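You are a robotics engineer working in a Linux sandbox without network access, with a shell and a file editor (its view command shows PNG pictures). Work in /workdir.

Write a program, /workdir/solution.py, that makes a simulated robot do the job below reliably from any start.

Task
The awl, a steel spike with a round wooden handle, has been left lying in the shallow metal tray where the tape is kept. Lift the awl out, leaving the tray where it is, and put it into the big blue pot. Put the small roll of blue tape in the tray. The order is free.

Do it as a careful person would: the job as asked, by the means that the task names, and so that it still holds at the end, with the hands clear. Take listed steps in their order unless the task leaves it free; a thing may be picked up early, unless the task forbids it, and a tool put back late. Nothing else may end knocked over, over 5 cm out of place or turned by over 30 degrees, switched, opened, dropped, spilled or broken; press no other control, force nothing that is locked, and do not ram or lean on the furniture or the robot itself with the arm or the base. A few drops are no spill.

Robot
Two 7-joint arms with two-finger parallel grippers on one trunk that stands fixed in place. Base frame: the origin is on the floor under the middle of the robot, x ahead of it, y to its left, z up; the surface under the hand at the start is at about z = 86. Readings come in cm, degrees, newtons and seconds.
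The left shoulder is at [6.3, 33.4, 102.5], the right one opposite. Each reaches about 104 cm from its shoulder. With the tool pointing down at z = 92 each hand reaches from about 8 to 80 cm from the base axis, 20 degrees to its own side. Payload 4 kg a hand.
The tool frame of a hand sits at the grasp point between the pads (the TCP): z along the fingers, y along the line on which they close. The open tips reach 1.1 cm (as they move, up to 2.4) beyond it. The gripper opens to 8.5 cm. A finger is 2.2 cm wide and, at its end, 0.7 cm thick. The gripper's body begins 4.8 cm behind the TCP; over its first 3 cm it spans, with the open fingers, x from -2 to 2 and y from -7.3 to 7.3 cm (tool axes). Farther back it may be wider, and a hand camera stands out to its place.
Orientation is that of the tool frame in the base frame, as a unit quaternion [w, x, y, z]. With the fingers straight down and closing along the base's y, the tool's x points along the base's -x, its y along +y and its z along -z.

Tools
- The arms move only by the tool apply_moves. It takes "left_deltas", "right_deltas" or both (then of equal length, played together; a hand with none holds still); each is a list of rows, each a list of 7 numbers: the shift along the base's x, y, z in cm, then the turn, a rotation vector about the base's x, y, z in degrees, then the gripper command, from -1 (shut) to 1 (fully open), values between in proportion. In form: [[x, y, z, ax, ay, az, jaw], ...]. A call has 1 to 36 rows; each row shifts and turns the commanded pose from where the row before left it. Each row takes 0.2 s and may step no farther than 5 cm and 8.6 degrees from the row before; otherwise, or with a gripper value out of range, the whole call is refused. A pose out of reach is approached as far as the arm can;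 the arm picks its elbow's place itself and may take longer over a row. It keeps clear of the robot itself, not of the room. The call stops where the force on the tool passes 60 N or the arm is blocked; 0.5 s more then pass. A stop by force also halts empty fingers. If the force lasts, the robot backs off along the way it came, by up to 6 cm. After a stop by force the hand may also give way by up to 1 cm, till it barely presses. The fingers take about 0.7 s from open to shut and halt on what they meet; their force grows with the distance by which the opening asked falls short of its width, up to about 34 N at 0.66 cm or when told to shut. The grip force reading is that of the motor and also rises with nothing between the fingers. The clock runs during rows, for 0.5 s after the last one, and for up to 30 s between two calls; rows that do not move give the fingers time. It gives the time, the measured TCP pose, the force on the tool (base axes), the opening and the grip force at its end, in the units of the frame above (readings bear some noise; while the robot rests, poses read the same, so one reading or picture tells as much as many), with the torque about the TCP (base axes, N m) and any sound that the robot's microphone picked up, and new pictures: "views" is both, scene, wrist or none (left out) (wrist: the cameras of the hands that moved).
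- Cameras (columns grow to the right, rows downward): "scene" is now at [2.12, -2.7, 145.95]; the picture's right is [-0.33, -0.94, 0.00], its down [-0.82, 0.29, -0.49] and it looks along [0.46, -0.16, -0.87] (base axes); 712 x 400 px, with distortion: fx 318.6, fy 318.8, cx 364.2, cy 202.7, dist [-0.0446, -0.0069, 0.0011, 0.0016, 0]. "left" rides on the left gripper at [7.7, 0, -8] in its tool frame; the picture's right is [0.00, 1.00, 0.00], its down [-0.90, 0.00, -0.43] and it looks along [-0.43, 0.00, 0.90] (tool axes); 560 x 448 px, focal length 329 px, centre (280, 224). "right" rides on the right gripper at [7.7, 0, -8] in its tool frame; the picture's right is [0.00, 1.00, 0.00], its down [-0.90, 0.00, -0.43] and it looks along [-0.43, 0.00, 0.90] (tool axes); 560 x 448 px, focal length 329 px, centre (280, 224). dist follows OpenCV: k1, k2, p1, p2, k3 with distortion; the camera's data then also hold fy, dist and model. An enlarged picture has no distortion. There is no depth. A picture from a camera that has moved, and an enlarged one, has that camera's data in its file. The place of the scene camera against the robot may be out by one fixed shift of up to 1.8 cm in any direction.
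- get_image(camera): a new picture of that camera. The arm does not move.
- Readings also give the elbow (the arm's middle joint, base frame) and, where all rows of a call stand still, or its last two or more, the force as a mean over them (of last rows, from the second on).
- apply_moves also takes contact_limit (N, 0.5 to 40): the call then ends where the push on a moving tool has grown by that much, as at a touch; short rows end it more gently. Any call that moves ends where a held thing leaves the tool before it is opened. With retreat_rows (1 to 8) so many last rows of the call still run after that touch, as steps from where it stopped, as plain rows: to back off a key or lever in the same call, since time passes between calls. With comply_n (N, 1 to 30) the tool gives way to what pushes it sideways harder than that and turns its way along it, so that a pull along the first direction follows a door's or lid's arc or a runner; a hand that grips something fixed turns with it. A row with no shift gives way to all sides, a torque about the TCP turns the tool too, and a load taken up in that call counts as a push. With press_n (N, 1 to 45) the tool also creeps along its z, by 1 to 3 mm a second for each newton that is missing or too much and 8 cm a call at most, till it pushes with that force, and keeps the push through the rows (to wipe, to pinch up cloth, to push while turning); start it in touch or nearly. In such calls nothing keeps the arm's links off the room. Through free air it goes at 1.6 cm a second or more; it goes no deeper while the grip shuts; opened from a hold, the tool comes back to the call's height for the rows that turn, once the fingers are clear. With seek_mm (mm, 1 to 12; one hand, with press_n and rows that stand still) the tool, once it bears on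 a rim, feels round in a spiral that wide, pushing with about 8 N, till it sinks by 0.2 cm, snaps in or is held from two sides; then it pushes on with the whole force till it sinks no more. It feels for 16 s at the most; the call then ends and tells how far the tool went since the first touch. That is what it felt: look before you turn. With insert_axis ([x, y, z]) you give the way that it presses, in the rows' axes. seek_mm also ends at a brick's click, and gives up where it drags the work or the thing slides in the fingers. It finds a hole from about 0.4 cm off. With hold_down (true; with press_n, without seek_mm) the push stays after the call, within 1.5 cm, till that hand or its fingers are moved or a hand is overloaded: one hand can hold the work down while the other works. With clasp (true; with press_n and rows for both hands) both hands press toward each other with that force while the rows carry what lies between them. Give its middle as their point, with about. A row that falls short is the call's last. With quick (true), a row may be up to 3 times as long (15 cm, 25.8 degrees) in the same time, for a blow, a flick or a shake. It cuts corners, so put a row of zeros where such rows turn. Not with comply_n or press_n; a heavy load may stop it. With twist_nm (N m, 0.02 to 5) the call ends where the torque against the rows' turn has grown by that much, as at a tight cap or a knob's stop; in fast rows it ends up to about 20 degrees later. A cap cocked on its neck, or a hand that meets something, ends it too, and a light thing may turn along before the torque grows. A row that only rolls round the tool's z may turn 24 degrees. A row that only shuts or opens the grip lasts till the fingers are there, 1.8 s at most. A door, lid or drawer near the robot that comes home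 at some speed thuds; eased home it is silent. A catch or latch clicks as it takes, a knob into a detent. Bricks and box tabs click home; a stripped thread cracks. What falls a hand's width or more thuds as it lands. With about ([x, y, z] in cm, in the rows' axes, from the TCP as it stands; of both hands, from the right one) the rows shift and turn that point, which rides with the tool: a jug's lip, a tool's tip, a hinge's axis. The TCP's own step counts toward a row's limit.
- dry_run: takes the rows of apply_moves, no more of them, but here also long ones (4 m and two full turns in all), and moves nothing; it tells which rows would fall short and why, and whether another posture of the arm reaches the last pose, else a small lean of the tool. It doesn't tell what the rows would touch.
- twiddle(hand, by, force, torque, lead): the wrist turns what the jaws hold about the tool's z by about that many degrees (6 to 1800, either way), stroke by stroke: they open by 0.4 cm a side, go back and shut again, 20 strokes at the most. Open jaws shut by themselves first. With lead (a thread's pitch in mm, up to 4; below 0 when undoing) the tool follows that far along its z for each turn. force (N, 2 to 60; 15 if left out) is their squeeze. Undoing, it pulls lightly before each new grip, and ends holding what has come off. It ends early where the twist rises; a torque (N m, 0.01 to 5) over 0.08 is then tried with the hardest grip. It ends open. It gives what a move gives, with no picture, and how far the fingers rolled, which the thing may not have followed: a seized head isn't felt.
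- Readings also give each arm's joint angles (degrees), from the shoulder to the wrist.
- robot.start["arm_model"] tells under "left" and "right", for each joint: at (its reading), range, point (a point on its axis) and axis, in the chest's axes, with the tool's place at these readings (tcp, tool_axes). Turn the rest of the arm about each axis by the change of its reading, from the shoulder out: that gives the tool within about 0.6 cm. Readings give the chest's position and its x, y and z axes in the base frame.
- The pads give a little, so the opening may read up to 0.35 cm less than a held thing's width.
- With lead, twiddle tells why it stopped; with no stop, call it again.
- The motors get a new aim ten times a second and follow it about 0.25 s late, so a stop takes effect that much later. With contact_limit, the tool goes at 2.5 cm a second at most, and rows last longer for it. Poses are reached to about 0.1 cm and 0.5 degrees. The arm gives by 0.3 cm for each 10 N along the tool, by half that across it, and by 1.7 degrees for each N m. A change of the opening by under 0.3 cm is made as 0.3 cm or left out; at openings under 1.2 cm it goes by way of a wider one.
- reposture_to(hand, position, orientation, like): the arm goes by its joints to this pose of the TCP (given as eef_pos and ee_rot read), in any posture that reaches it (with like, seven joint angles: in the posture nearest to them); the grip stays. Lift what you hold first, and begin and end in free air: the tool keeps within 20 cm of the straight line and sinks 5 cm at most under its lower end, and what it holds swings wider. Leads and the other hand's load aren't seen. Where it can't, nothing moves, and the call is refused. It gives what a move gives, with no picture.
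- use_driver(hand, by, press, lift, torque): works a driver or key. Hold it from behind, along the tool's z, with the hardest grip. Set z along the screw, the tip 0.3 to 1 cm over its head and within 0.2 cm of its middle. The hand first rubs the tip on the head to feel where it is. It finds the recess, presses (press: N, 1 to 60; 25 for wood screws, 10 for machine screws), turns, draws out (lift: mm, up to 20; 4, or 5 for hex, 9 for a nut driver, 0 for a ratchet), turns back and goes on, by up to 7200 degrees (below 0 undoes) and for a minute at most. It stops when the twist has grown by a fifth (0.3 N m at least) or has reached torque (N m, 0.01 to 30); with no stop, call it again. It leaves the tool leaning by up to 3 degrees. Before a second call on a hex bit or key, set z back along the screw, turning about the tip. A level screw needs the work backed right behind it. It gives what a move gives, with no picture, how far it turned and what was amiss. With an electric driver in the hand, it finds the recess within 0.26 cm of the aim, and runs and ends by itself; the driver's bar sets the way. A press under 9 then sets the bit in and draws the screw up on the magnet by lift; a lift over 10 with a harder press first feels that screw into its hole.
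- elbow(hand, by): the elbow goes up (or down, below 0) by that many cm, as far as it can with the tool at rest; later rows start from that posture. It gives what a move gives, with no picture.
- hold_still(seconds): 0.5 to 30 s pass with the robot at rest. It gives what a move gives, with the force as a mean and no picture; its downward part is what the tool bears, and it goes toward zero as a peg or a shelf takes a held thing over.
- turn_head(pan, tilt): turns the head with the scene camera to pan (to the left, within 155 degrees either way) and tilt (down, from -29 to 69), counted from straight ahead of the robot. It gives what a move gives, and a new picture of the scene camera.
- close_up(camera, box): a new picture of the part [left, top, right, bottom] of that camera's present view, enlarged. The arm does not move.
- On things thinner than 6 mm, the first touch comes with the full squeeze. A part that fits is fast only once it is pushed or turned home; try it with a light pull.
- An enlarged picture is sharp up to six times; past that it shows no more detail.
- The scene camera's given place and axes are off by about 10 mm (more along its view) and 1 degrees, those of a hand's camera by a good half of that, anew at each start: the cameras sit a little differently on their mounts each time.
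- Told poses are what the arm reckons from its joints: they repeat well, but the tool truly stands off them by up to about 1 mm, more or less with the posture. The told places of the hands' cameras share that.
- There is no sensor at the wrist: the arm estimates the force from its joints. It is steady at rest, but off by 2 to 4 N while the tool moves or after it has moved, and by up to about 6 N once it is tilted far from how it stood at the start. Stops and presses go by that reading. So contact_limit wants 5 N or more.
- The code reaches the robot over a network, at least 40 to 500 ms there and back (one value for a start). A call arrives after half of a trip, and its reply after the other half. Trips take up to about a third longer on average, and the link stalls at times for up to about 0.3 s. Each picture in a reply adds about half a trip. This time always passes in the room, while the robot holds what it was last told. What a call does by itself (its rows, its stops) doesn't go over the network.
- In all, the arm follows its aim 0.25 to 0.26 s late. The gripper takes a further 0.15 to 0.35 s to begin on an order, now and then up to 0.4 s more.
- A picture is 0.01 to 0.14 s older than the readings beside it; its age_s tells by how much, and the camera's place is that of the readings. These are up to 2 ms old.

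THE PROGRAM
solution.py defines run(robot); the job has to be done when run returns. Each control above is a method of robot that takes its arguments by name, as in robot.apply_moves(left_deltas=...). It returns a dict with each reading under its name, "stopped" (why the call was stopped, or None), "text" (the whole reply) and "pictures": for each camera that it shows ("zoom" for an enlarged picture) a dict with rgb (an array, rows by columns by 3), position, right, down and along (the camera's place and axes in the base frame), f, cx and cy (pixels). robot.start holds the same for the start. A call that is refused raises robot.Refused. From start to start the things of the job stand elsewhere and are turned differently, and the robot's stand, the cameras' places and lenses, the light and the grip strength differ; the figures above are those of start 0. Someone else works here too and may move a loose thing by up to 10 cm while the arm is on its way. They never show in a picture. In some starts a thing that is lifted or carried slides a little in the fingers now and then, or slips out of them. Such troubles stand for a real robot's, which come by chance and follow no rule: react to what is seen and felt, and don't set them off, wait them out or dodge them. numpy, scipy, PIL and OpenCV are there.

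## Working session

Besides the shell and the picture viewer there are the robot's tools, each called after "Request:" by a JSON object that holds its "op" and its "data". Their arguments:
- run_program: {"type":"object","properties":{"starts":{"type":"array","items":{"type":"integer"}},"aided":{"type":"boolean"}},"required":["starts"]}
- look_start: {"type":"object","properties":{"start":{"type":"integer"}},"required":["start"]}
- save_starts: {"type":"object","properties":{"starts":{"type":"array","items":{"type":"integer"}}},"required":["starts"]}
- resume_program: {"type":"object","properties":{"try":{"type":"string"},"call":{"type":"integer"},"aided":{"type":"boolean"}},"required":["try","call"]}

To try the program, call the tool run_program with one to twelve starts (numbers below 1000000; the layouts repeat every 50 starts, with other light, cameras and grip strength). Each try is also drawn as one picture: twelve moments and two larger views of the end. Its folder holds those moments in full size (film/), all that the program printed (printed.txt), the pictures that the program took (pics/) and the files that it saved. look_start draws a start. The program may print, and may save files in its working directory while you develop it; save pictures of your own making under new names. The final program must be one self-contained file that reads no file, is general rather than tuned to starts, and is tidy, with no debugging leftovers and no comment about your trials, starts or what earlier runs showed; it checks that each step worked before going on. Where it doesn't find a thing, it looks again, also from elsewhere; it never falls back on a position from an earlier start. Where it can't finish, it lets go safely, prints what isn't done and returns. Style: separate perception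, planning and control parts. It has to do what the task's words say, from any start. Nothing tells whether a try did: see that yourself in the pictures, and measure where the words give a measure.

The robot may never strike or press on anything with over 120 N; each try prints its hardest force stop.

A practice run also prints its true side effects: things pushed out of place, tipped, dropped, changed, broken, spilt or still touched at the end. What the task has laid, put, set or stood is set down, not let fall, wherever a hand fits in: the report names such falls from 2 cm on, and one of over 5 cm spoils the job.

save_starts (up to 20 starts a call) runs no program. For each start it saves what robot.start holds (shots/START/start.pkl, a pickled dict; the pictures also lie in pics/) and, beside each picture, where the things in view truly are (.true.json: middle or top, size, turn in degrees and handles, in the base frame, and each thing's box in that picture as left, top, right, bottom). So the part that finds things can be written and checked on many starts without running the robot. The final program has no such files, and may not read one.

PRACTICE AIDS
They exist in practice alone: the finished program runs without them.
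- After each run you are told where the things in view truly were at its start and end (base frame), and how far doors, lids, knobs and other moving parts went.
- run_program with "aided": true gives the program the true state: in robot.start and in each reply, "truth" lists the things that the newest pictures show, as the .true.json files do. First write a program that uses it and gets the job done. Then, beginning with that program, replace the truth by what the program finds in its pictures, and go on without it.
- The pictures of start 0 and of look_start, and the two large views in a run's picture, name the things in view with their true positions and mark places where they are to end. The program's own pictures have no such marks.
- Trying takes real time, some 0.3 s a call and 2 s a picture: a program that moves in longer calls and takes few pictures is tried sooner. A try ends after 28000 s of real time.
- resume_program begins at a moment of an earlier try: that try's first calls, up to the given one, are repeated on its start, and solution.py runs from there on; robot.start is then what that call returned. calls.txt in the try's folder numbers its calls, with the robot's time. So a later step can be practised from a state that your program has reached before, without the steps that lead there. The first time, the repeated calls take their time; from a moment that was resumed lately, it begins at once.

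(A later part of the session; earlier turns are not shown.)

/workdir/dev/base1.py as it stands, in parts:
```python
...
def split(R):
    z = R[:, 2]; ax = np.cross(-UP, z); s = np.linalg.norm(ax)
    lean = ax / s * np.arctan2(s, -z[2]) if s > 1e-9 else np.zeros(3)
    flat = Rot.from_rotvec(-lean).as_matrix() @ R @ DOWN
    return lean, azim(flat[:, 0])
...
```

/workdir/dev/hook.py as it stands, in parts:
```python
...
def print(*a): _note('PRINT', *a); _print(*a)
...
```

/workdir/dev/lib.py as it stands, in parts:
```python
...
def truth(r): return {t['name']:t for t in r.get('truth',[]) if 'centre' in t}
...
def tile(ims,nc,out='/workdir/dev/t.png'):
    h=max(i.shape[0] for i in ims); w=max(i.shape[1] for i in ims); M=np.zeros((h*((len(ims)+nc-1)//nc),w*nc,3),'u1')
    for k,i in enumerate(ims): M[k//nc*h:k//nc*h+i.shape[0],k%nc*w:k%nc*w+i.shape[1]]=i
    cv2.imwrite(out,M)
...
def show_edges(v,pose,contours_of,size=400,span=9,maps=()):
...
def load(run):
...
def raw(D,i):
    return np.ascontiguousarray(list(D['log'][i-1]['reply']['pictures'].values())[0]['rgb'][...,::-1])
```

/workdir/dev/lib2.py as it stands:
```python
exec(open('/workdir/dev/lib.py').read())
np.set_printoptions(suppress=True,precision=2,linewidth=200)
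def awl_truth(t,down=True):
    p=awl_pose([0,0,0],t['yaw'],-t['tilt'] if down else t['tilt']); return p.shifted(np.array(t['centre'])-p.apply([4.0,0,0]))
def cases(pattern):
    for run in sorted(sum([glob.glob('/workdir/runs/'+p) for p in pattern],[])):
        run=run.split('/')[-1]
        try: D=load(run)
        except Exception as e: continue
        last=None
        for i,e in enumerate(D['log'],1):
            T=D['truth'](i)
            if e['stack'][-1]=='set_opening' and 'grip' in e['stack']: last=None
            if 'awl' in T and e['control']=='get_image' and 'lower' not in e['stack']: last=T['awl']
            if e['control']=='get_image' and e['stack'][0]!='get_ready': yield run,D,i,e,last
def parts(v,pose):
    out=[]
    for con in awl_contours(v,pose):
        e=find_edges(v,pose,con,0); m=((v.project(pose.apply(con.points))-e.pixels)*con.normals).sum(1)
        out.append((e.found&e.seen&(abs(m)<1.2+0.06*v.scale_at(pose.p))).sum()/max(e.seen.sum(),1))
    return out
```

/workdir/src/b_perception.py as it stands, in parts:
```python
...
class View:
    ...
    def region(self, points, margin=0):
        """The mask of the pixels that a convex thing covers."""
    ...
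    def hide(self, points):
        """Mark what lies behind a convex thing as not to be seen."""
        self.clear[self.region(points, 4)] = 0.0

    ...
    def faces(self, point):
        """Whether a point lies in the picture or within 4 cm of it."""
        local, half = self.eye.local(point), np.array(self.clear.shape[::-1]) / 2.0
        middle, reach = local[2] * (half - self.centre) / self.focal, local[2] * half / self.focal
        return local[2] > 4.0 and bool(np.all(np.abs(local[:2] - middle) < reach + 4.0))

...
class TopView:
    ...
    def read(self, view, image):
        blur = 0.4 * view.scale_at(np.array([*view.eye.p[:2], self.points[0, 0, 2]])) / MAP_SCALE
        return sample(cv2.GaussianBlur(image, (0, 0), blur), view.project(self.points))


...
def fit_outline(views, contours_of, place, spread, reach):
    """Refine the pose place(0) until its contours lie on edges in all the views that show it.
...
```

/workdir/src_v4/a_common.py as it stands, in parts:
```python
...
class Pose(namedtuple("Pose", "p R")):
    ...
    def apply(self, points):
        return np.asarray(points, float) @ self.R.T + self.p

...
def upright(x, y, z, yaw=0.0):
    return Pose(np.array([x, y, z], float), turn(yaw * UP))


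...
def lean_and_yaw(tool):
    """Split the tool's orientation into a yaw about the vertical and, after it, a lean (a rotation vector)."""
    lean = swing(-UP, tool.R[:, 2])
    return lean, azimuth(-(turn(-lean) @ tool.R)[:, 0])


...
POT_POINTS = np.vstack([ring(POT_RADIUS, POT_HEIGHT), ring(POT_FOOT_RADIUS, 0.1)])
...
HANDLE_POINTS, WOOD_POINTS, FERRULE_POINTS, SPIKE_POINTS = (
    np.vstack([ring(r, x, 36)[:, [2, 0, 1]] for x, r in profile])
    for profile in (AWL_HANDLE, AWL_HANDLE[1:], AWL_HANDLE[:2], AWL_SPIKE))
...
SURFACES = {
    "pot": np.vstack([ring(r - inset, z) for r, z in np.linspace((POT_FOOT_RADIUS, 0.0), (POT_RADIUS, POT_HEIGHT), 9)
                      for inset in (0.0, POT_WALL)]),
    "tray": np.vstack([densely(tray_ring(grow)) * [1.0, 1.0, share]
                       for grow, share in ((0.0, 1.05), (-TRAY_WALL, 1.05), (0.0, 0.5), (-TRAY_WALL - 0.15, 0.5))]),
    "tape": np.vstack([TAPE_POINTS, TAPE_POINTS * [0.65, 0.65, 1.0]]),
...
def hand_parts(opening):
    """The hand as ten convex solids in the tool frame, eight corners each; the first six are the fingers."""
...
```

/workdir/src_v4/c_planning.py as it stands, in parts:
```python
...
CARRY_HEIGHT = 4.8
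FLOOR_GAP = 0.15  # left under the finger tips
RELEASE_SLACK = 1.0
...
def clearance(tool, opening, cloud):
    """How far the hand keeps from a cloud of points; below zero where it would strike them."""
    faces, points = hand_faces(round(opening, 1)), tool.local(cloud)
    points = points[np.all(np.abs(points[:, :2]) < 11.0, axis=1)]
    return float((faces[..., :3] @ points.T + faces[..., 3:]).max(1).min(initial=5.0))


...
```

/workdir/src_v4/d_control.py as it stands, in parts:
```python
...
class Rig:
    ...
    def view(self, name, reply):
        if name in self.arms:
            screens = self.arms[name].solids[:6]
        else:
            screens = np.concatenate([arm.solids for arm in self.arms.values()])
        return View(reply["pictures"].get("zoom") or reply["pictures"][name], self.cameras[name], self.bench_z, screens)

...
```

```bash
cd /workdir && cat > dev/d4.py <<'E'
exec(open('/workdir/dev/lib2.py').read())
D=load('016_start122')
for i in range(26,33):
    T=D['truth'](i); e=D['log'][i-1]; t=D['tool'](i,'right')
    print(i,e['stack'][-2:],t.p,lean_and_yaw(t),e['readings']['right_gripper_width'],{k:(v['centre'],v['yaw'],v['tilt']) for k,v in T.items() if k in('awl','scrap tray')})
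T=truth(D['start'])
tray=upright(44,0,86,-90)
for i in (29,30):
    t=D['tool'](i,'right'); w=D['log'][i-1]['readings']['right_gripper_width']
    print(i,clearance(t,w,tray.apply(SURFACES['tray'])), t.apply(hand_parts(round(w,1)))[:6,:,2].min())
E
python3 dev/d4.py; ls runs/016_start122/film; python3 - <<'E'
import cv2,numpy as np,glob
fs=sorted(glob.glob('/workdir/runs/016_start122/pics/*'))
print([f.split('/')[-1] for f in fs if f.endswith('png')])
E
```

```text
26 ['follow', 'look'] [44.56  1.48 92.41] (array([-13.4 ,   0.42,   0.  ]), -91.46904206850965) 3.68 {'awl': ([44.6, -3.0, 88.1], -91.0, 11), 'scrap tray': ([44.0, 0.0, 87.1], -90.0, 0)}
27 ['follow', 'look'] [44.56  1.48 92.41] (array([-13.4 ,   0.42,   0.  ]), -91.46904206850965) 3.68 {'awl': ([44.6, -3.0, 88.1], -91.0, 11), 'scrap tray': ([44.0, 0.0, 87.1], -90.0, 0)}
28 ['grip', 'move'] [44.42  1.2  91.98] (array([-13.39,   0.37,   0.  ]), -91.06024751444372) 3.68 {'awl': ([44.6, -3.0, 88.1], -91.0, 11), 'scrap tray': ([44.0, 0.0, 87.1], -90.0, 0)}
29 ['grip', 'feel_towards'] [44.48  1.28 88.91] (array([-13.89,   0.36,   0.  ]), -90.97939118625845) 3.68 {'awl': ([44.6, -3.0, 88.1], -91.0, 11), 'scrap tray': ([44.0, 0.0, 87.1], -90.0, 0)}
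30 ['grip', 'set_opening'] [44.58  1.3  88.97] (array([-13.98,  -0.03,   0.  ]), -91.06175882859384) 2.56 {'awl': ([44.6, -3.0, 88.1], -90.0, 10), 'scrap tray': ([44.4, 0.0, 87.1], -90.0, 0)}
31 ['take', 'move'] [44.51  1.3  93.69] (array([-13.89,   0.06,   0.  ]), -91.14261300409558) 2.56 {'awl': ([44.5, -3.0, 92.8], -90.0, 10), 'scrap tray': ([44.4, 0.0, 87.1], -90.0, 0)}
32 ['plan_set_down', 'can_follow'] [44.51  1.3  93.69] (array([-13.89,   0.06,   0.  ]), -91.14261300409558) 2.56 {'awl': ([44.5, -3.0, 92.8], -90.0, 10), 'scrap tray': ([44.4, 0.0, 87.1], -90.0, 0)}
29 0.1589548307540638 86.47303624509908
30 0.5898416084893405 86.46235899319676
00_0s.png
01_13s.png
02_22s.png
03_33s.png
04_47s.png
05_56s.png
06_67s.png
07_75s.png
08_84s.png
09_93s.png
10_104s.png
11_114s.png
['000_left.png', '000_right.png', '000_scene.png', '001_left.png', '002_right.png', '004_left.png', '007_left.png', '012_right.png', '014_right.png', '018_scene.png', '019_scene.png', '023_right.png', '026_scene.png', '027_right.png', '030_scene.png', '031_right.png', '040_scene.png', '041_right.png', '042_zoom.png', '046_scene.png', '047_right.png', '048_zoom.png', '057_right.png', '060_scene.png', '063_scene.png', '064_left.png', '067_scene.png', '068_left.png', '073_scene.png', '074_left.png', '077_scene.png', '078_left.png', '087_scene.png', '088_left.png', '089_zoom.png', '099_left.png']
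```

```bash
cd /workdir && sed -i 's/^FLOOR_GAP = 0.15 /FLOOR_GAP = 0.25 /' src/c_planning.py && grep -n FLOOR_GAP src/*.py && cat dev/build.sh && dev/build.sh dev/hook.py && wc -l solution.py
```

```text
src/c_planning.py:10:FLOOR_GAP = 0.25  # left under the finger tips
src/c_planning.py:134:    lack = max(FLOOR_GAP - floor_gap(world, tool, width), 0.0) / max(-frame.R[2, 2], 0.1)
#!/bin/sh
cd /workdir; cat src/[a-e]_*.py "$@" > solution.py; python3 -m py_compile solution.py && rm -rf __pycache__ && wc -l solution.py
1441 solution.py
1441 solution.py
```

Request:
{"op": "run_program", "data": {"starts": [118,122,123,124,125,126,127,128,129,150,151,152], "aided": true}}

```text
start 118: the program ran to its end; ended at 153 s after 113 calls; force stops 0; side effects: none; picture: runs/017_start118/film.png
truly, at the start (base frame, cm): awl middle [34.6, 7.0, 88.1], turned -91.0 degrees; slop pot middle [36.0, -9.3, 91.0], turned -90.0 degrees; insulating tape middle [26.4, 40.2, 86.9], turned 55.0 degrees; scrap tray top [34.0, 10.0, 86.4], turned -90.0 degrees; wire brush middle [49.6, 3.0, 87.8], turned -87.0 degrees; scrap tray middle [34.0, 10.0, 87.1], turned -90.0 degrees; sponge middle [65.0, 24.0, 87.6]; blue mop brush middle [66.4, 6.0, 86.8], turned -86.0 degrees; mixing cup middle [57.0, -31.0, 89.0], turned -90.0 degrees; middle bench drawer middle [40.1, 4.0, 73.9], slid to 0.0 (shut 0.0, open 33.0); sand pot middle [61.5, 47.5, 89.0], turned -90.0 degrees
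truly, at the end (base frame, cm): awl middle [36.0, -9.2, 91.2], turned -75.0 degrees; slop pot middle [36.0, -9.4, 91.0], turned -90.0 degrees; insulating tape middle [34.0, 10.1, 87.3], turned 82.0 degrees; scrap tray top [34.0, 10.0, 86.4], turned -90.0 degrees; water jug middle [57.0, -57.0, 93.2], turned 10.0 degrees; stirring stick middle [54.0, -41.0, 86.1], turned -15.0 degrees; foam offcut middle [50.0, 61.9, 86.5], turned -90.0 degrees; foam offcut middle [46.0, 66.0, 86.5], turned -90.0 degrees; mixing cup middle [57.0, -31.0, 89.0], turned -90.0 degrees; sand pot middle [61.5, 47.5, 89.0], turned -90.0 degrees; right bench drawer middle [40.1, -44.7, 73.9], slid to 0.0 (shut 0.0, open 33.0); left bench drawer middle [40.1, 52.7, 73.9], slid to 0.0 (shut 0.0, open 33.0); foam offcut middle [50.0, 70.0, 86.5], turned -90.0 degrees; scrap tray middle [34.0, 10.0, 87.1], turned -90.0 degrees
truly, parts that move: middle bench drawer slides from 0 (shut) to 330 (open) mm: 0 at the start, 0 to 0 on the way, 0 at the end; left bench drawer slides from 0 (shut) to 330 (open) mm: 0 at the start, 0 to 0 on the way, 0 at the end; right bench drawer slides from 0 (shut) to 330 (open) mm: 0 at the start, 0 to 0 on the way, 0 at the end
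Trying again: the pot went out of sight.
Done: the awl is in the pot and the tape lies in the tray.

start 122: the program ran to its end; ended at 109 s after 87 calls; force stops 0; side effects: none; picture: runs/017_start122/film.png
truly, at the start (base frame, cm): awl middle [44.6, -3.0, 88.1], turned -91.0 degrees; slop pot middle [48.8, -39.9, 91.0], turned -79.0 degrees; insulating tape middle [47.4, 18.2, 86.9], turned -121.0 degrees; scrap tray top [44.0, 0.0, 86.4], turned -90.0 degrees; scrap tray middle [44.0, 0.0, 87.1], turned -90.0 degrees; wire brush middle [59.6, -7.0, 87.8], turned -87.0 degrees; mixing cup middle [67.0, -41.0, 89.0], turned -90.0 degrees
truly, at the end (base frame, cm): awl middle [48.8, -39.8, 91.2], turned -90.0 degrees; slop pot middle [48.8, -39.9, 91.0], turned -80.0 degrees; insulating tape middle [43.9, 0.1, 87.3], turned -105.0 degrees; scrap tray top [44.0, 0.0, 86.4], turned -90.0 degrees; foam offcut middle [56.0, 56.0, 86.5], turned -90.0 degrees; foam offcut middle [60.0, 51.9, 86.5], turned -90.0 degrees; foam offcut middle [60.0, 60.0, 86.5], turned -90.0 degrees; stirring stick middle [64.0, -51.0, 86.1], turned -15.0 degrees; left bench drawer middle [50.1, 42.7, 73.9], slid to 0.0 (shut 0.0, open 33.0); mixing cup middle [67.0, -41.0, 89.0], turned -90.0 degrees
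truly, parts that move: left bench drawer slides from 0 (shut) to 330 (open) mm: 0 at the start, 0 to 0 on the way, 0 at the end; middle bench drawer slides from 0 (shut) to 330 (open) mm: 0 at the start, 0 to 0 on the way, 0 at the end; right bench drawer slides from 0 (shut) to 330 (open) mm: 0 at the start, 0 to 0 on the way, 0 at the end
Done: the awl is in the pot and the tape lies in the tray.

start 123: the program ran to its end; ended at 132 s after 78 calls; force stops 0; side effects: none; picture: runs/017_start123/film.png
truly, at the start (base frame, cm): awl middle [34.6, 7.0, 88.1], turned -91.0 degrees; slop pot middle [27.0, -30.9, 91.0], turned 22.0 degrees; insulating tape middle [44.3, 32.4, 86.9], turned 64.0 degrees; scrap tray top [34.0, 10.0, 86.4], turned -90.0 degrees; scrap tray middle [34.0, 10.0, 87.1], turned -90.0 degrees; mixing cup middle [57.0, -31.0, 89.0], turned -90.0 degrees; wire brush middle [49.6, 3.0, 87.8], turned -87.0 degrees; stirring stick middle [54.0, -41.0, 86.1], turned -15.0 degrees; wash pot middle [70.0, -30.0, 88.3], turned -90.0 degrees; sponge middle [65.0, 24.0, 87.6]; middle bench drawer middle [40.1, 4.0, 73.9], slid to 0.0 (shut 0.0, open 33.0); blue mop brush middle [66.4, 6.0, 86.8], turned -86.0 degrees; rinse tin middle [77.2, -11.5, 90.1], turned -90.0 degrees
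truly, at the end (base frame, cm): awl middle [27.1, -30.9, 91.2], turned -80.0 degrees; slop pot middle [27.0, -31.0, 91.0], turned 22.0 degrees; insulating tape middle [34.0, 9.9, 87.3], turned 125.0 degrees; scrap tray top [34.0, 10.0, 86.4], turned -90.0 degrees; water jug middle [57.0, -57.0, 93.2], turned 10.0 degrees; stirring stick middle [54.0, -41.0, 86.1], turned -15.0 degrees; foam offcut middle [50.0, 61.9, 86.5], turned -90.0 degrees; foam offcut middle [46.0, 66.0, 86.5], turned -90.0 degrees; mixing cup middle [57.0, -31.0, 89.0], turned -90.0 degrees; sand pot middle [61.5, 47.5, 89.0], turned -90.0 degrees; right bench drawer middle [40.1, -44.7, 73.9], slid to 0.0 (shut 0.0, open 33.0); left bench drawer middle [40.1, 52.7, 73.9], slid to 0.0 (shut 0.0, open 33.0); foam offcut middle [50.0, 70.0, 86.5], turned -90.0 degrees; scrap tray middle [34.0, 10.0, 87.1], turned -90.0 degrees
truly, parts that move: middle bench drawer slides from 0 (shut) to 330 (open) mm: 0 at the start, 0 to 0 on the way, 0 at the end; left bench drawer slides from 0 (shut) to 330 (open) mm: 0 at the start, 0 to 0 on the way, 0 at the end; right bench drawer slides from 0 (shut) to 330 (open) mm: 0 at the start, 0 to 0 on the way, 0 at the end
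Done: the awl is in the pot and the tape lies in the tray.

start 124: the program ran to its end; ended at 112 s after 78 calls; force stops 0; side effects: none; picture: runs/017_start124/film.png
truly, at the start (base frame, cm): awl middle [39.6, 2.0, 88.1], turned -91.0 degrees; slop pot middle [39.0, -38.8, 91.0], turned 40.0 degrees; insulating tape middle [46.4, 34.0, 86.9], turned -121.0 degrees; scrap tray top [39.0, 5.0, 86.4], turned -90.0 degrees; scrap tray middle [39.0, 5.0, 87.1], turned -90.0 degrees; wire brush middle [54.6, -2.0, 87.8], turned -87.0 degrees; middle bench drawer middle [45.1, -1.0, 73.9], slid to 0.0 (shut 0.0, open 33.0); sponge middle [70.0, 19.0, 87.6]
truly, at the end (base frame, cm): awl middle [39.0, -38.8, 91.2], turned -108.0 degrees; slop pot middle [39.0, -38.9, 91.0], turned 41.0 degrees; insulating tape middle [38.9, 5.0, 87.3], turned -121.0 degrees; scrap tray top [39.0, 5.0, 86.4], turned -90.0 degrees; foam offcut middle [51.0, 61.0, 86.5], turned -90.0 degrees; foam offcut middle [55.0, 56.9, 86.5], turned -90.0 degrees; stirring stick middle [59.0, -46.0, 86.1], turned -15.0 degrees; mixing cup middle [62.0, -36.0, 89.0], turned -90.0 degrees; water jug middle [62.0, -62.0, 93.2], turned 10.0 degrees; foam offcut middle [55.0, 65.0, 86.5], turned -90.0 degrees; left bench drawer middle [45.1, 47.7, 73.9], slid to 0.0 (shut 0.0, open 33.0); right bench drawer middle [45.1, -49.7, 73.9], slid to 0.0 (shut 0.0, open 33.0); sand pot middle [66.5, 42.5, 89.0], turned -90.0 degrees
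truly, parts that move: middle bench drawer slides from 0 (shut) to 330 (open) mm: 0 at the start, 0 to 0 on the way, 0 at the end; left bench drawer slides from 0 (shut) to 330 (open) mm: 0 at the start, 0 to 0 on the way, 0 at the end; right bench drawer slides from 0 (shut) to 330 (open) mm: 0 at the start, 0 to 0 on the way, 0 at the end
Done: the awl is in the pot and the tape lies in the tray.

start 125: the program ran to its end; ended at 102 s after 78 calls; force stops 0; side effects: none; picture: runs/017_start125/film.png
truly, at the start (base frame, cm): awl middle [34.6, -3.0, 88.1], turned -91.0 degrees; slop pot middle [38.6, -45.2, 91.0], turned 71.0 degrees; insulating tape middle [30.9, 23.6, 86.9], turned -64.0 degrees; scrap tray top [34.0, 0.0, 86.4], turned -90.0 degrees; scrap tray middle [34.0, 0.0, 87.1], turned -90.0 degrees; wire brush middle [49.6, -7.0, 87.8], turned -87.0 degrees; mixing cup middle [57.0, -41.0, 89.0], turned -90.0 degrees; sponge middle [65.0, 14.0, 87.6]; stirring stick middle [54.0, -51.0, 86.1], turned -15.0 degrees
truly, at the end (base frame, cm): awl middle [38.6, -45.2, 91.2], turned -106.0 degrees; slop pot middle [38.6, -45.3, 91.0], turned 71.0 degrees; insulating tape middle [34.0, 0.0, 87.3], turned -49.0 degrees; scrap tray top [34.0, 0.0, 86.4], turned -90.0 degrees; foam offcut middle [46.0, 56.0, 86.5], turned -90.0 degrees; foam offcut middle [50.0, 51.9, 86.5], turned -90.0 degrees; mixing cup middle [57.0, -41.0, 89.0], turned -90.0 degrees; stirring stick middle [54.0, -51.0, 86.1], turned -15.0 degrees; foam offcut middle [50.0, 60.0, 86.5], turned -90.0 degrees; water jug middle [57.0, -67.0, 93.2], turned 10.0 degrees; sand pot middle [61.5, 37.5, 89.0], turned -90.0 degrees; left bench drawer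 middle [40.1, 42.7, 73.9], slid to 0.0 (shut 0.0, open 33.0); right bench drawer middle [40.1, -54.7, 73.9], slid to 0.0 (shut 0.0, open 33.0)
truly, parts that move: left bench drawer slides from 0 (shut) to 330 (open) mm: 0 at the start, 0 to 0 on the way, 0 at the end; middle bench drawer slides from 0 (shut) to 330 (open) mm: 0 at the start, 0 to 0 on the way, 0 at the end; right bench drawer slides from 0 (shut) to 330 (open) mm: 0 at the start, 0 to 0 on the way, 0 at the end
Done: the awl is in the pot and the tape lies in the tray.

start 126: the program ran to its end; ended at 95 s after 78 calls; force stops 0; side effects: none; picture: runs/017_start126/film.png
truly, at the start (base frame, cm): awl middle [44.6, 2.0, 88.1], turned -91.0 degrees; slop pot middle [42.1, -29.0, 91.0], turned 161.0 degrees; insulating tape middle [52.9, 28.1, 86.9], turned 29.0 degrees; scrap tray top [44.0, 5.0, 86.4], turned -90.0 degrees; scrap tray middle [44.0, 5.0, 87.1], turned -90.0 degrees; wire brush middle [59.6, -2.0, 87.8], turned -87.0 degrees; mixing cup middle [67.0, -36.0, 89.0], turned -90.0 degrees; stirring stick middle [64.0, -46.0, 86.1], turned -15.0 degrees
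truly, at the end (base frame, cm): awl middle [42.2, -28.9, 91.1], turned -95.0 degrees; slop pot middle [42.1, -29.0, 91.0], turned 161.0 degrees; insulating tape middle [43.9, 5.1, 87.3], turned 58.0 degrees; scrap tray top [44.0, 5.0, 86.4], turned -90.0 degrees; foam offcut middle [56.0, 61.0, 86.5], turned -90.0 degrees; foam offcut middle [60.0, 56.9, 86.5], turned -90.0 degrees; stirring stick middle [64.0, -46.0, 86.1], turned -15.0 degrees; left bench drawer middle [50.1, 47.7, 73.9], slid to 0.0 (shut 0.0, open 33.0)
truly, parts that move: left bench drawer slides from 0 (shut) to 330 (open) mm: 0 at the start, 0 to 0 on the way, 0 at the end; right bench drawer slides from 0 (shut) to 330 (open) mm: 0 at the start, 0 to 0 on the way, 0 at the end; middle bench drawer slides from 0 (shut) to 330 (open) mm: 0 at the start, 0 to 0 on the way, 0 at the end
Done: the awl is in the pot and the tape lies in the tray.

start 127: the program ran to its end; ended at 112 s after 87 calls; force stops 0; side effects: none; picture: runs/017_start127/film.png
truly, at the start (base frame, cm): awl middle [44.6, -3.0, 88.1], turned -91.0 degrees; slop pot middle [38.2, -19.2, 91.0], turned 38.0 degrees; insulating tape middle [49.6, 19.8, 86.9], turned -71.0 degrees; scrap tray top [44.0, 0.0, 86.4], turned -90.0 degrees; scrap tray middle [44.0, 0.0, 87.1], turned -90.0 degrees; wire brush middle [59.6, -7.0, 87.8], turned -87.0 degrees
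truly, at the end (base frame, cm): awl middle [38.2, -19.1, 91.1], turned -91.0 degrees; slop pot middle [38.2, -19.2, 91.0], turned 38.0 degrees; insulating tape middle [43.9, 0.0, 87.3], turned -74.0 degrees; scrap tray top [44.0, 0.0, 86.4], turned -90.0 degrees; foam offcut middle [56.0, 56.0, 86.5], turned -90.0 degrees; foam offcut middle [60.0, 51.9, 86.5], turned -90.0 degrees; foam offcut middle [60.0, 60.0, 86.5], turned -90.0 degrees; stirring stick middle [64.0, -51.0, 86.1], turned -15.0 degrees; left bench drawer middle [50.1, 42.7, 73.9], slid to 0.0 (shut 0.0, open 33.0)
truly, parts that move: left bench drawer slides from 0 (shut) to 330 (open) mm: 0 at the start, 0 to 0 on the way, 0 at the end; middle bench drawer slides from 0 (shut) to 330 (open) mm: 0 at the start, 0 to 0 on the way, 0 at the end; right bench drawer slides from 0 (shut) to 330 (open) mm: 0 at the start, 0 to 0 on the way, 0 at the end
Done: the awl is in the pot and the tape lies in the tray.

start 128: the program ran to its end; ended at 119 s after 78 calls; force stops 0; side effects: none; picture: runs/017_start128/film.png
truly, at the start (base frame, cm): awl middle [44.6, -3.0, 88.1], turned -91.0 degrees; slop pot middle [53.4, -40.0, 91.0], turned 6.0 degrees; insulating tape middle [52.9, 12.7, 86.9], turned -100.0 degrees; scrap tray top [44.0, 0.0, 86.4], turned -90.0 degrees; scrap tray middle [44.0, 0.0, 87.1], turned -90.0 degrees; wire brush middle [59.6, -7.0, 87.8], turned -87.0 degrees
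truly, at the end (base frame, cm): awl middle [53.5, -40.1, 91.2], turned -95.0 degrees; slop pot middle [53.4, -40.3, 91.0], turned 6.0 degrees; insulating tape middle [44.0, 0.1, 87.3], turned -130.0 degrees; scrap tray top [44.0, 0.0, 86.4], turned -90.0 degrees; foam offcut middle [56.0, 56.0, 86.5], turned -90.0 degrees; foam offcut middle [60.0, 51.9, 86.5], turned -90.0 degrees; foam offcut middle [60.0, 60.0, 86.5], turned -90.0 degrees; left bench drawer middle [50.1, 42.7, 73.9], slid to 0.0 (shut 0.0, open 33.0); mixing cup middle [67.0, -41.0, 89.0], turned -90.0 degrees
truly, parts that move: left bench drawer slides from 0 (shut) to 330 (open) mm: 0 at the start, 0 to 0 on the way, 0 at the end; middle bench drawer slides from 0 (shut) to 330 (open) mm: 0 at the start, 0 to 0 on the way, 0 at the end; right bench drawer slides from 0 (shut) to 330 (open) mm: 0 at the start, 0 to 0 on the way, 0 at the end
Done: the awl is in the pot and the tape lies in the tray.

start 129: the program ran to its end; ended at 106 s after 78 calls; force stops 0; side effects: none; picture: runs/017_start129/film.png
truly, at the start (base frame, cm): awl middle [39.6, 7.0, 88.1], turned -91.0 degrees; slop pot middle [42.3, -27.5, 91.0], turned 113.0 degrees; insulating tape middle [45.6, 29.2, 86.9], turned -33.0 degrees; scrap tray top [39.0, 10.0, 86.4], turned -90.0 degrees; scrap tray middle [39.0, 10.0, 87.1], turned -90.0 degrees; wire brush middle [54.6, 3.0, 87.8], turned -87.0 degrees; sponge middle [70.0, 24.0, 87.6]; blue mop brush middle [71.4, 6.0, 86.8], turned -86.0 degrees; middle bench drawer middle [45.1, 4.0, 73.9], slid to 0.0 (shut 0.0, open 33.0)
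truly, at the end (base frame, cm): awl middle [42.3, -27.4, 91.1], turned -92.0 degrees; slop pot middle [42.3, -27.5, 91.0], turned 113.0 degrees; insulating tape middle [39.0, 10.0, 87.3], turned -33.0 degrees; scrap tray top [39.0, 10.0, 86.4], turned -90.0 degrees; water jug middle [62.0, -57.0, 93.2], turned 10.0 degrees; stirring stick middle [59.0, -41.0, 86.1], turned -15.0 degrees; foam offcut middle [51.0, 66.0, 86.5], turned -90.0 degrees; foam offcut middle [55.0, 61.9, 86.5], turned -90.0 degrees; right bench drawer middle [45.1, -44.7, 73.9], slid to 0.0 (shut 0.0, open 33.0); mixing cup middle [62.0, -31.0, 89.0], turned -90.0 degrees; left bench drawer middle [45.1, 52.7, 73.9], slid to 0.0 (shut 0.0, open 33.0); scrap tray middle [39.0, 10.0, 87.1], turned -90.0 degrees; sand pot middle [66.5, 47.5, 89.0], turned -90.0 degrees
truly, parts that move: middle bench drawer slides from 0 (shut) to 330 (open) mm: 0 at the start, 0 to 0 on the way, 0 at the end; left bench drawer slides from 0 (shut) to 330 (open) mm: 0 at the start, 0 to 0 on the way, 0 at the end; right bench drawer slides from 0 (shut) to 330 (open) mm: 0 at the start, 0 to 0 on the way, 0 at the end
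Done: the awl is in the pot and the tape lies in the tray.

start 150: the program ran to its end; ended at 119 s after 78 calls; force stops 0; side effects: none; picture: runs/017_start150/film.png
truly, at the start (base frame, cm): awl middle [39.6, 7.0, 88.1], turned -91.0 degrees; slop pot middle [39.8, -41.7, 91.0], turned 35.0 degrees; insulating tape middle [33.8, 27.6, 86.9], turned 28.0 degrees; scrap tray top [39.0, 10.0, 86.4], turned -90.0 degrees; scrap tray middle [39.0, 10.0, 87.1], turned -90.0 degrees; mixing cup middle [62.0, -31.0, 89.0], turned -90.0 degrees; wire brush middle [54.6, 3.0, 87.8], turned -87.0 degrees; stirring stick middle [59.0, -41.0, 86.1], turned -15.0 degrees; middle bench drawer middle [45.1, 4.0, 73.9], slid to 0.0 (shut 0.0, open 33.0)
truly, at the end (base frame, cm): awl middle [39.8, -41.6, 91.2], turned -102.0 degrees; slop pot middle [39.8, -41.8, 91.0], turned 35.0 degrees; insulating tape middle [39.0, 9.9, 87.3], turned 88.0 degrees; scrap tray top [39.0, 10.0, 86.4], turned -90.0 degrees; water jug middle [62.0, -57.0, 93.2], turned 10.0 degrees; stirring stick middle [59.0, -41.0, 86.1], turned -15.0 degrees; foam offcut middle [51.0, 66.0, 86.5], turned -90.0 degrees; foam offcut middle [55.0, 61.9, 86.5], turned -90.0 degrees; right bench drawer middle [45.1, -44.7, 73.9], slid to 0.0 (shut 0.0, open 33.0); mixing cup middle [62.0, -31.0, 89.0], turned -90.0 degrees; left bench drawer middle [45.1, 52.7, 73.9], slid to 0.0 (shut 0.0, open 33.0); scrap tray middle [39.0, 10.0, 87.1], turned -90.0 degrees; sand pot middle [66.5, 47.5, 89.0], turned -90.0 degrees
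truly, parts that move: middle bench drawer slides from 0 (shut) to 330 (open) mm: 0 at the start, 0 to 0 on the way, 0 at the end; left bench drawer slides from 0 (shut) to 330 (open) mm: 0 at the start, 0 to 0 on the way, 0 at the end; right bench drawer slides from 0 (shut) to 330 (open) mm: 0 at the start, 0 to 0 on the way, 0 at the end
Done: the awl is in the pot and the tape lies in the tray.

start 151: the program ran to its end; ended at 128 s after 106 calls; force stops 0; side effects: none; picture: runs/017_start151/film.png
truly, at the start (base frame, cm): awl middle [39.6, 2.0, 88.1], turned -91.0 degrees; slop pot middle [38.8, -35.2, 91.0], turned 116.0 degrees; insulating tape middle [35.1, 19.2, 86.9], turned -106.0 degrees; scrap tray top [39.0, 5.0, 86.4], turned -90.0 degrees; scrap tray middle [39.0, 5.0, 87.1], turned -90.0 degrees; wire brush middle [54.6, -2.0, 87.8], turned -87.0 degrees; middle bench drawer middle [45.1, -1.0, 73.9], slid to 0.0 (shut 0.0, open 33.0); sponge middle [70.0, 19.0, 87.6]
truly, at the end (base frame, cm): awl middle [38.8, -35.0, 91.1], turned -90.0 degrees; slop pot middle [38.8, -35.1, 91.0], turned 116.0 degrees; insulating tape middle [39.0, 4.9, 87.3], turned -135.0 degrees; scrap tray top [39.0, 5.0, 86.4], turned -90.0 degrees; foam offcut middle [51.0, 61.0, 86.5], turned -90.0 degrees; foam offcut middle [55.0, 56.9, 86.5], turned -90.0 degrees; stirring stick middle [59.0, -46.0, 86.1], turned -15.0 degrees; mixing cup middle [62.0, -36.0, 89.0], turned -90.0 degrees; water jug middle [62.0, -62.0, 93.2], turned 10.0 degrees; foam offcut middle [55.0, 65.0, 86.5], turned -90.0 degrees; left bench drawer middle [45.1, 47.7, 73.9], slid to 0.0 (shut 0.0, open 33.0); right bench drawer middle [45.1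, -49.7, 73.9], slid to 0.0 (shut 0.0, open 33.0); sand pot middle [66.5, 42.5, 89.0], turned -90.0 degrees
truly, parts that move: middle bench drawer slides from 0 (shut) to 330 (open) mm: 0 at the start, 0 to 0 on the way, 0 at the end; left bench drawer slides from 0 (shut) to 330 (open) mm: 0 at the start, 0 to 0 on the way, 0 at the end; right bench drawer slides from 0 (shut) to 330 (open) mm: 0 at the start, 0 to 0 on the way, 0 at the end
Trying again: the tape slipped out of the fingers.
Done: the awl is in the pot and the tape lies in the tray.

start 152: the program ran to its end; ended at 106 s after 87 calls; force stops 0; side effects: none; picture: runs/017_start152/film.png
truly, at the start (base frame, cm): awl middle [39.6, 7.0, 88.1], turned -91.0 degrees; slop pot middle [42.1, -22.9, 91.0], turned -99.0 degrees; insulating tape middle [38.7, 22.5, 86.9], turned -159.0 degrees; scrap tray top [39.0, 10.0, 86.4], turned -90.0 degrees; scrap tray middle [39.0, 10.0, 87.1], turned -90.0 degrees; wire brush middle [54.6, 3.0, 87.8], turned -87.0 degrees
truly, at the end (base frame, cm): awl middle [42.2, -22.7, 91.2], turned -92.0 degrees; slop pot middle [42.1, -22.9, 91.0], turned -99.0 degrees; insulating tape middle [39.1, 10.0, 87.3], turned -175.0 degrees; scrap tray top [39.0, 10.0, 86.4], turned -90.0 degrees; water jug middle [62.0, -57.0, 93.2], turned 10.0 degrees; stirring stick middle [59.0, -41.0, 86.1], turned -15.0 degrees; foam offcut middle [51.0, 66.0, 86.5], turned -90.0 degrees; foam offcut middle [55.0, 61.9, 86.5], turned -90.0 degrees; right bench drawer middle [45.1, -44.7, 73.9], slid to 0.0 (shut 0.0, open 33.0); mixing cup middle [62.0, -31.0, 89.0], turned -90.0 degrees; left bench drawer middle [45.1, 52.7, 73.9], slid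 to 0.0 (shut 0.0, open 33.0); scrap tray middle [39.0, 10.0, 87.1], turned -90.0 degrees; sand pot middle [66.5, 47.5, 89.0], turned -90.0 degrees
truly, parts that move: middle bench drawer slides from 0 (shut) to 330 (open) mm: 0 at the start, 0 to 0 on the way, 0 at the end; left bench drawer slides from 0 (shut) to 330 (open) mm: 0 at the start, 0 to 0 on the way, 0 at the end; right bench drawer slides from 0 (shut) to 330 (open) mm: 0 at the start, 0 to 0 on the way, 0 at the end
Done: the awl is in the pot and the tape lies in the tray.
```

```bash
cd /workdir && grep -n "past_pot" solution.py; python3 dev/sum.py 017; python3 dev/show.py 017_start118 30 75 | cut -c1-200
```

```text
524:def past_pot(view, pot):
1223:            close_up = past_pot(close_up, self.world.poses["pot"])
017_start118 113 z86.00 pot0.92 tray0.8 tape0.89 awl0.91 | 42:Trying again: the pot went out of sight.
017_start122 87 z85.97 pot0.97 tray0.81 tape0.89 awl0.94 | 
017_start123 78 z85.96 pot0.91 tray0.78 tape0.94 awl0.94 | 
017_start124 78 z86.01 pot0.99 tray0.81 tape0.95 awl0.86 | 
017_start125 78 z85.99 pot1.0 tray0.82 tape0.93 awl0.93 | 
017_start126 78 z86.00 pot0.9 tray0.8 tape0.91 awl0.95 | 
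017_start127 87 z86.00 pot0.87 tray0.79 tape0.9 awl0.92 | 
017_start128 78 z86.03 pot0.97 tray0.77 tape0.9 awl0.91 | 
017_start129 78 z86.03 pot0.98 tray0.8 tape0.95 awl0.95 | 70:STOP(lower) stopped in row 12 (left hand): the force on the to
017_start150 78 z86.00 pot0.97 tray0.74 tape0.87 awl0.85 | 
017_start151 106 z86.07 pot0.91 tray0.81 tape0.86 awl0.94 | 74:STOP(set_down) stopped in row 5 (left hand): the held thing left ; 75:Trying again: the tape slipped out of the fingers.
017_start152 87 z85.98 pot0.94 tray0.81 tape0.96 awl0.93 | 
31 apply_mov take>move t46.9 l [34.5 11.6 93.9] w2.56 F[-1 -1 -2] q[  31   10    6  119  -19   47 -101] 
33 apply_mov set_down>move t51.9 l [ 38.6  -8.5 109.3] w2.56 F[-2 -1 -3] q[  74   28   -9   84   58   84 -112] 
34 look scene [awl [37.7, -8.9, 104.6] -163.0 63] [pot [36.0, -9.3, 91.0] -90.0 0] [tape [26.4, 40.2, 86.9] 55.0 0] [tray [34.0, 10.0, 87.1] -90.0 0]
35 look left
36 look scene
       in hand awl ([37.77, -8.86, 104.67], 'shift', [0.29, 0.03, -0.06], 'turn', [-0.0, 2.0, 1.0], 's0.92 v0.95')
       find pot 3 None 0.0s
37 look scene [awl [37.7, -8.9, 104.7] -163.0 63]
38 look left
39 look scene [awl [37.7, -9.0, 104.7] -163.0 63]
       in hand awl ([37.78, -8.86, 104.69], 'shift', [-0.02, -0.01, -0.01], 'turn', [0.0, -0.0, 0.0], 's0.91 v0.95')
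       find pot 3 None 0.0s
40 look scene
41 look left [awl [37.7, -8.9, 104.7] -163.0 63]
42 look scene
       in hand awl ([37.78, -8.91, 104.7], 'shift', [-0.01, 0.05, 0.04], 'turn', [-0.0, 0.0, 0.0], 's0.94 v0.95')
       find pot 3 None 0.0s
       PRINT Trying again: the pot went out of sight.
43 apply_mov put_back>move t59.2 l [34.5 11.6 91.7] w2.56 F[-2 -1 -3] q[ 29  13   4 121 -21  42 -99] 
44 apply_mov put_back>feel_towards t61.2 l [34.4 11.6 89.1] w2.56 F[-1 -2 -2] q[ 28  16   3 124 -23  37 -96] 
45 apply_mov put_back>release>set_opening t62.8 l [34.4 11.6 89.1] w3.60 F[-1 -2 -3] q[ 28  16   3 124 -23  38 -95] 
46 apply_mov park>travel>rise>move t65.0 l [ 34.4  11.6 103.1] w3.60 F[ 0  1 -1] q[  40    8    4  101    0   71 -125] 
48 apply_mov park>travel>move t70.3 l [ 30.   44.  113.8] w8.52 F[ 0 -1 -4] q[ 30 -12  43  97   8  92  63] 
49 look scene [awl [34.4, 6.5, 88.2] -90.0 11]
       find pot 1 ([35.97, -9.29, 86.0], 'x', [1.0, 0.0, 0.0], 's0.98 v1.00') 0.0s
       find tray 1 ([34.07, 10.08, 86.0], 'x', [-0.02, 1.0, 0.0], 's0.80 v1.00') 0.0s
       find tape 1 ([26.39, 40.22, 87.02], 'x', [0.0, 0.01, 1.0], 's1.00 v1.00') 0.1s
       find pot 1 ([35.97, -9.29, 86.0], 'x', [1.0, 0.0, 0.0], 's0.98 v1.00') 0.0s
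51 apply_mov search_awl>look_down_at>bring_up>travel>move t75.3 l [ 34.8  10.7 108.9] w8.52 F[ 0 -1 -2] q[48  7 12 91 -2 82 52] 
52 look left
       find awl 1 ([34.42, 10.6, 87.9], 'x', [-0.01, -1.0, 0.09], 's0.94 v1.00') 1.5s
54 apply_mov take>hover>bring_up>park>travel>move t81.4 l [ 30.   43.9 114. ] w8.52 F[ 0  0 -2] q[ 30 -12  42  97   8  92  62] 
56 apply_mov take>hover>bring_up>travel>move t85.9 r [ 34.5  10.9 102.8] w8.52 F[-2 -4 -1] q[ 46  32 -20  68  11  82  25] 
57 look scene
58 look right
       find awl 2 ([34.34, 10.61, 87.78], 'x', [-0.02, -0.99, 0.13], 's0.96 v1.00') 0.0s
       find tray 2 ([33.89, 10.01, 86.0], 'x', [0.0, 1.0, 0.0], 's0.88 v1.00') 0.0s
60 apply_mov take>hover>move t88.6 r [34.3 10.9 92.7] w3.29 F[-1 -2  1] q[ 52  44 -16  67  16  82  20] 
61 look scene
62 look right
       find awl 2 ([34.3, 10.62, 87.69], 'x', [-0.0, -0.99, 0.12], 's0.95 v1.00') 0.0s
63 apply_mov take>grip>move t89.8 r [34.3 10.9 92.1] w3.29 F[ 0 -2 -1] q[ 53  44 -16  67  16  82  20] 
64 apply_mov take>grip>feel_towards t92.0 r [34.3 10.9 89.2] w3.29 F[-1 -4  2] q[ 53  46 -16  70  17  78  18] 
65 apply_mov take>grip>set_opening t93.6 r [34.3 10.9 89.1] w2.56 F[ 0 -3  1] q[ 53  46 -16  70  17  78  18] 
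66 apply_mov take>move t95.0 r [34.3 10.9 94. ] w2.56 F[ 1 -1 -1] q[ 53  43 -16  66  16  84  20] 
68 apply_mov set_down>move t98.9 r [ 35.3  -6.7 109.4] w2.56 F[-2 -2  0] q[-14  11 -25 105 -44  75 110] 
69 look scene [awl [35.6, -8.1, 104.9] -74.0 54]
70 look right
71 look scene
       in hand awl ([35.53, -7.92, 105.14], 'shift', [0.14, -0.11, -0.06], 'turn', [-0.0, 2.0, 1.0], 's0.93 v0.94')
       find pot 3 ([35.95, -9.28, 86.0], 'x', [1.0, 0.0, 0.0], 's0.94 v0.88') 0.1s
72 apply_mov set_down>lower>move t100.4 r [ 35.4  -6.5 109.4] w2.56 F[-1 -2 -1] q[-13  11 -25 104 -43  74 108] 
73 apply_mov set_down>lower>feel_towards t105.9 r [ 35.3  -6.5 100. ] w2.56 F[-1 -3  1] q[-10  19 -23 115 -45  60 120] 
74 look scene [awl [35.7, -8.1, 95.5] -75.0 53]
75 look right
76 look scene
```

```bash
cd /workdir && cat > dev/d5.py <<'E'
exec(open('/workdir/dev/lib2.py').read())
D=load('017_start118')
vs=[D['view'](i) for i in (34,35,36)]
pot=upright(35.97,-9.28,D['z'])
awl=awl_truth(D['truth'](34)['awl'])
for v in vs: v.hide(awl.apply(HANDLE_POINTS))
for sel in ([0],[1],[2],[0,1],[0,2],[0,1,2]):
    V=[vs[k] for k in sel]
    f=fit_outline(V, pot_contours, lambda v: upright(*(pot.p[:2] + v), D['z']), (3.0, 3.0), 3.0)
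    pts=f.pose.apply(POT_POINTS)
    masks=[(view, view.region(pts) & (view.clear > 0)) for view in V if view.faces(pts.mean(0))]
    print(sel,f.pose.p,f.support,f.seen,[(view.blue[m].sum(),m.sum()) for view,m in masks])
tile([show_edges(v,pot,pot_contours,560,14)[0] for v in vs]+[cv2.resize(raw(D,i),(560,int(560*raw(D,i).shape[0]/raw(D,i).shape[1]))) for i in (34,35,36)],3)
E
python3 dev/d5.py; python3 dev/show.py 017_start118 14 31 | cut -c1-200
```

```text
[0] [35.75 -9.1  86.  ] 0.189873417721519 0.6583333333333333 [(np.int64(17), np.int64(3018))]
[1] [35.97 -9.28 86.  ] 0.0 0.0 [(np.int64(4602), np.int64(4740))]
[2] [35.97 -9.28 86.  ] 0.0 0.25833333333333336 [(np.int64(0), np.int64(11968))]
[0, 1] [35.75 -9.1  86.  ] 0.189873417721519 0.6583333333333333 [(np.int64(17), np.int64(3018)), (np.int64(4602), np.int64(4740))]
[0, 2] [35.75 -9.1  86.  ] 0.13761467889908258 0.6583333333333333 [(np.int64(17), np.int64(3018)), (np.int64(0), np.int64(12030))]
[0, 1, 2] [35.75 -9.1  86.  ] 0.13761467889908258 0.6583333333333333 [(np.int64(17), np.int64(3018)), (np.int64(4602), np.int64(4740)), (np.int64(0), np.int64(12030))]
15 look  [awl [34.6, 7.0, 88.1] -91.0 11] [pot [36.0, -9.3, 91.0] -90.0 0] [tape [26.4, 40.2, 86.9] 55.0 0] [tray [34.0, 10.0, 87.1] -90.0 0]
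       cal 86.0 [1167, 876, 1192]
16 look scene
       find pot 1 ([35.97, -9.28, 86.0], 'x', [1.0, 0.0, 0.0], 's0.97 v1.00') 0.0s
       find tray 1 ([34.07, 10.08, 86.0], 'x', [-0.02, 1.0, 0.0], 's0.80 v1.00') 1.1s
       find tape 1 ([26.39, 40.22, 87.03], 'x', [0.0, 0.01, 1.0], 's1.00 v1.00') 0.0s
       find pot 1 ([35.97, -9.28, 86.0], 'x', [1.0, 0.0, 0.0], 's0.97 v1.00') 0.0s
18 apply_mov search_awl>look_down_at>bring_up>travel>move t27.3 l [ 34.9  11.3 109. ] w8.52 F[-1 -1 -2] q[ 28   7 -10  91   1  82  49] 
19 look left
       find awl 1 ([34.64, 11.15, 87.91], 'x', [-0.02, -0.99, 0.14], 's0.94 v1.00') 1.5s
21 apply_mov take>hover>bring_up>travel>move t37.6 l [ 34.2  11.5 102.9] w8.52 F[-2  0 -2] q[  39    8    3  101   -1   71 -125] 
22 look scene
23 look left
       find awl 2 ([34.65, 11.23, 87.87], 'x', [-0.02, -0.99, 0.15], 's0.94 v1.00') 0.0s
       find tray 2 ([34.0, 10.06, 86.0], 'x', [0.0, 1.0, 0.0], 's0.83 v1.00') 0.0s
25 apply_mov take>hover>move t40.3 l [34.6 11.6 92.6] w3.67 F[-1  0 -1] q[  29   12    3  120  -19   44 -101] 
26 look scene
27 look left
       find awl 2 ([34.66, 11.24, 87.72], 'x', [-0.01, -0.99, 0.12], 's0.91 v1.00') 0.0s
28 apply_mov take>grip>move t41.5 l [34.4 11.6 92.2] w3.67 F[ 0 -1 -1] q[  28   12    3  121  -19   43 -101] 
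29 apply_mov take>grip>feel_towards t43.7 l [34.5 11.6 89.1] w3.67 F[-2 -1 -1] q[ 30  16   5 124 -23  38 -96] 
30 apply_mov take>grip>set_opening t45.5 l [34.5 11.6 89.1] w2.56 F[-2 -1 -1] q[ 30  16   5 124 -23  38 -96] 
31 apply_mov take>move t46.9 l [34.5 11.6 93.9] w2.56 F[-1 -1 -2] q[  31   10    6  119  -19   47 -101] 
```

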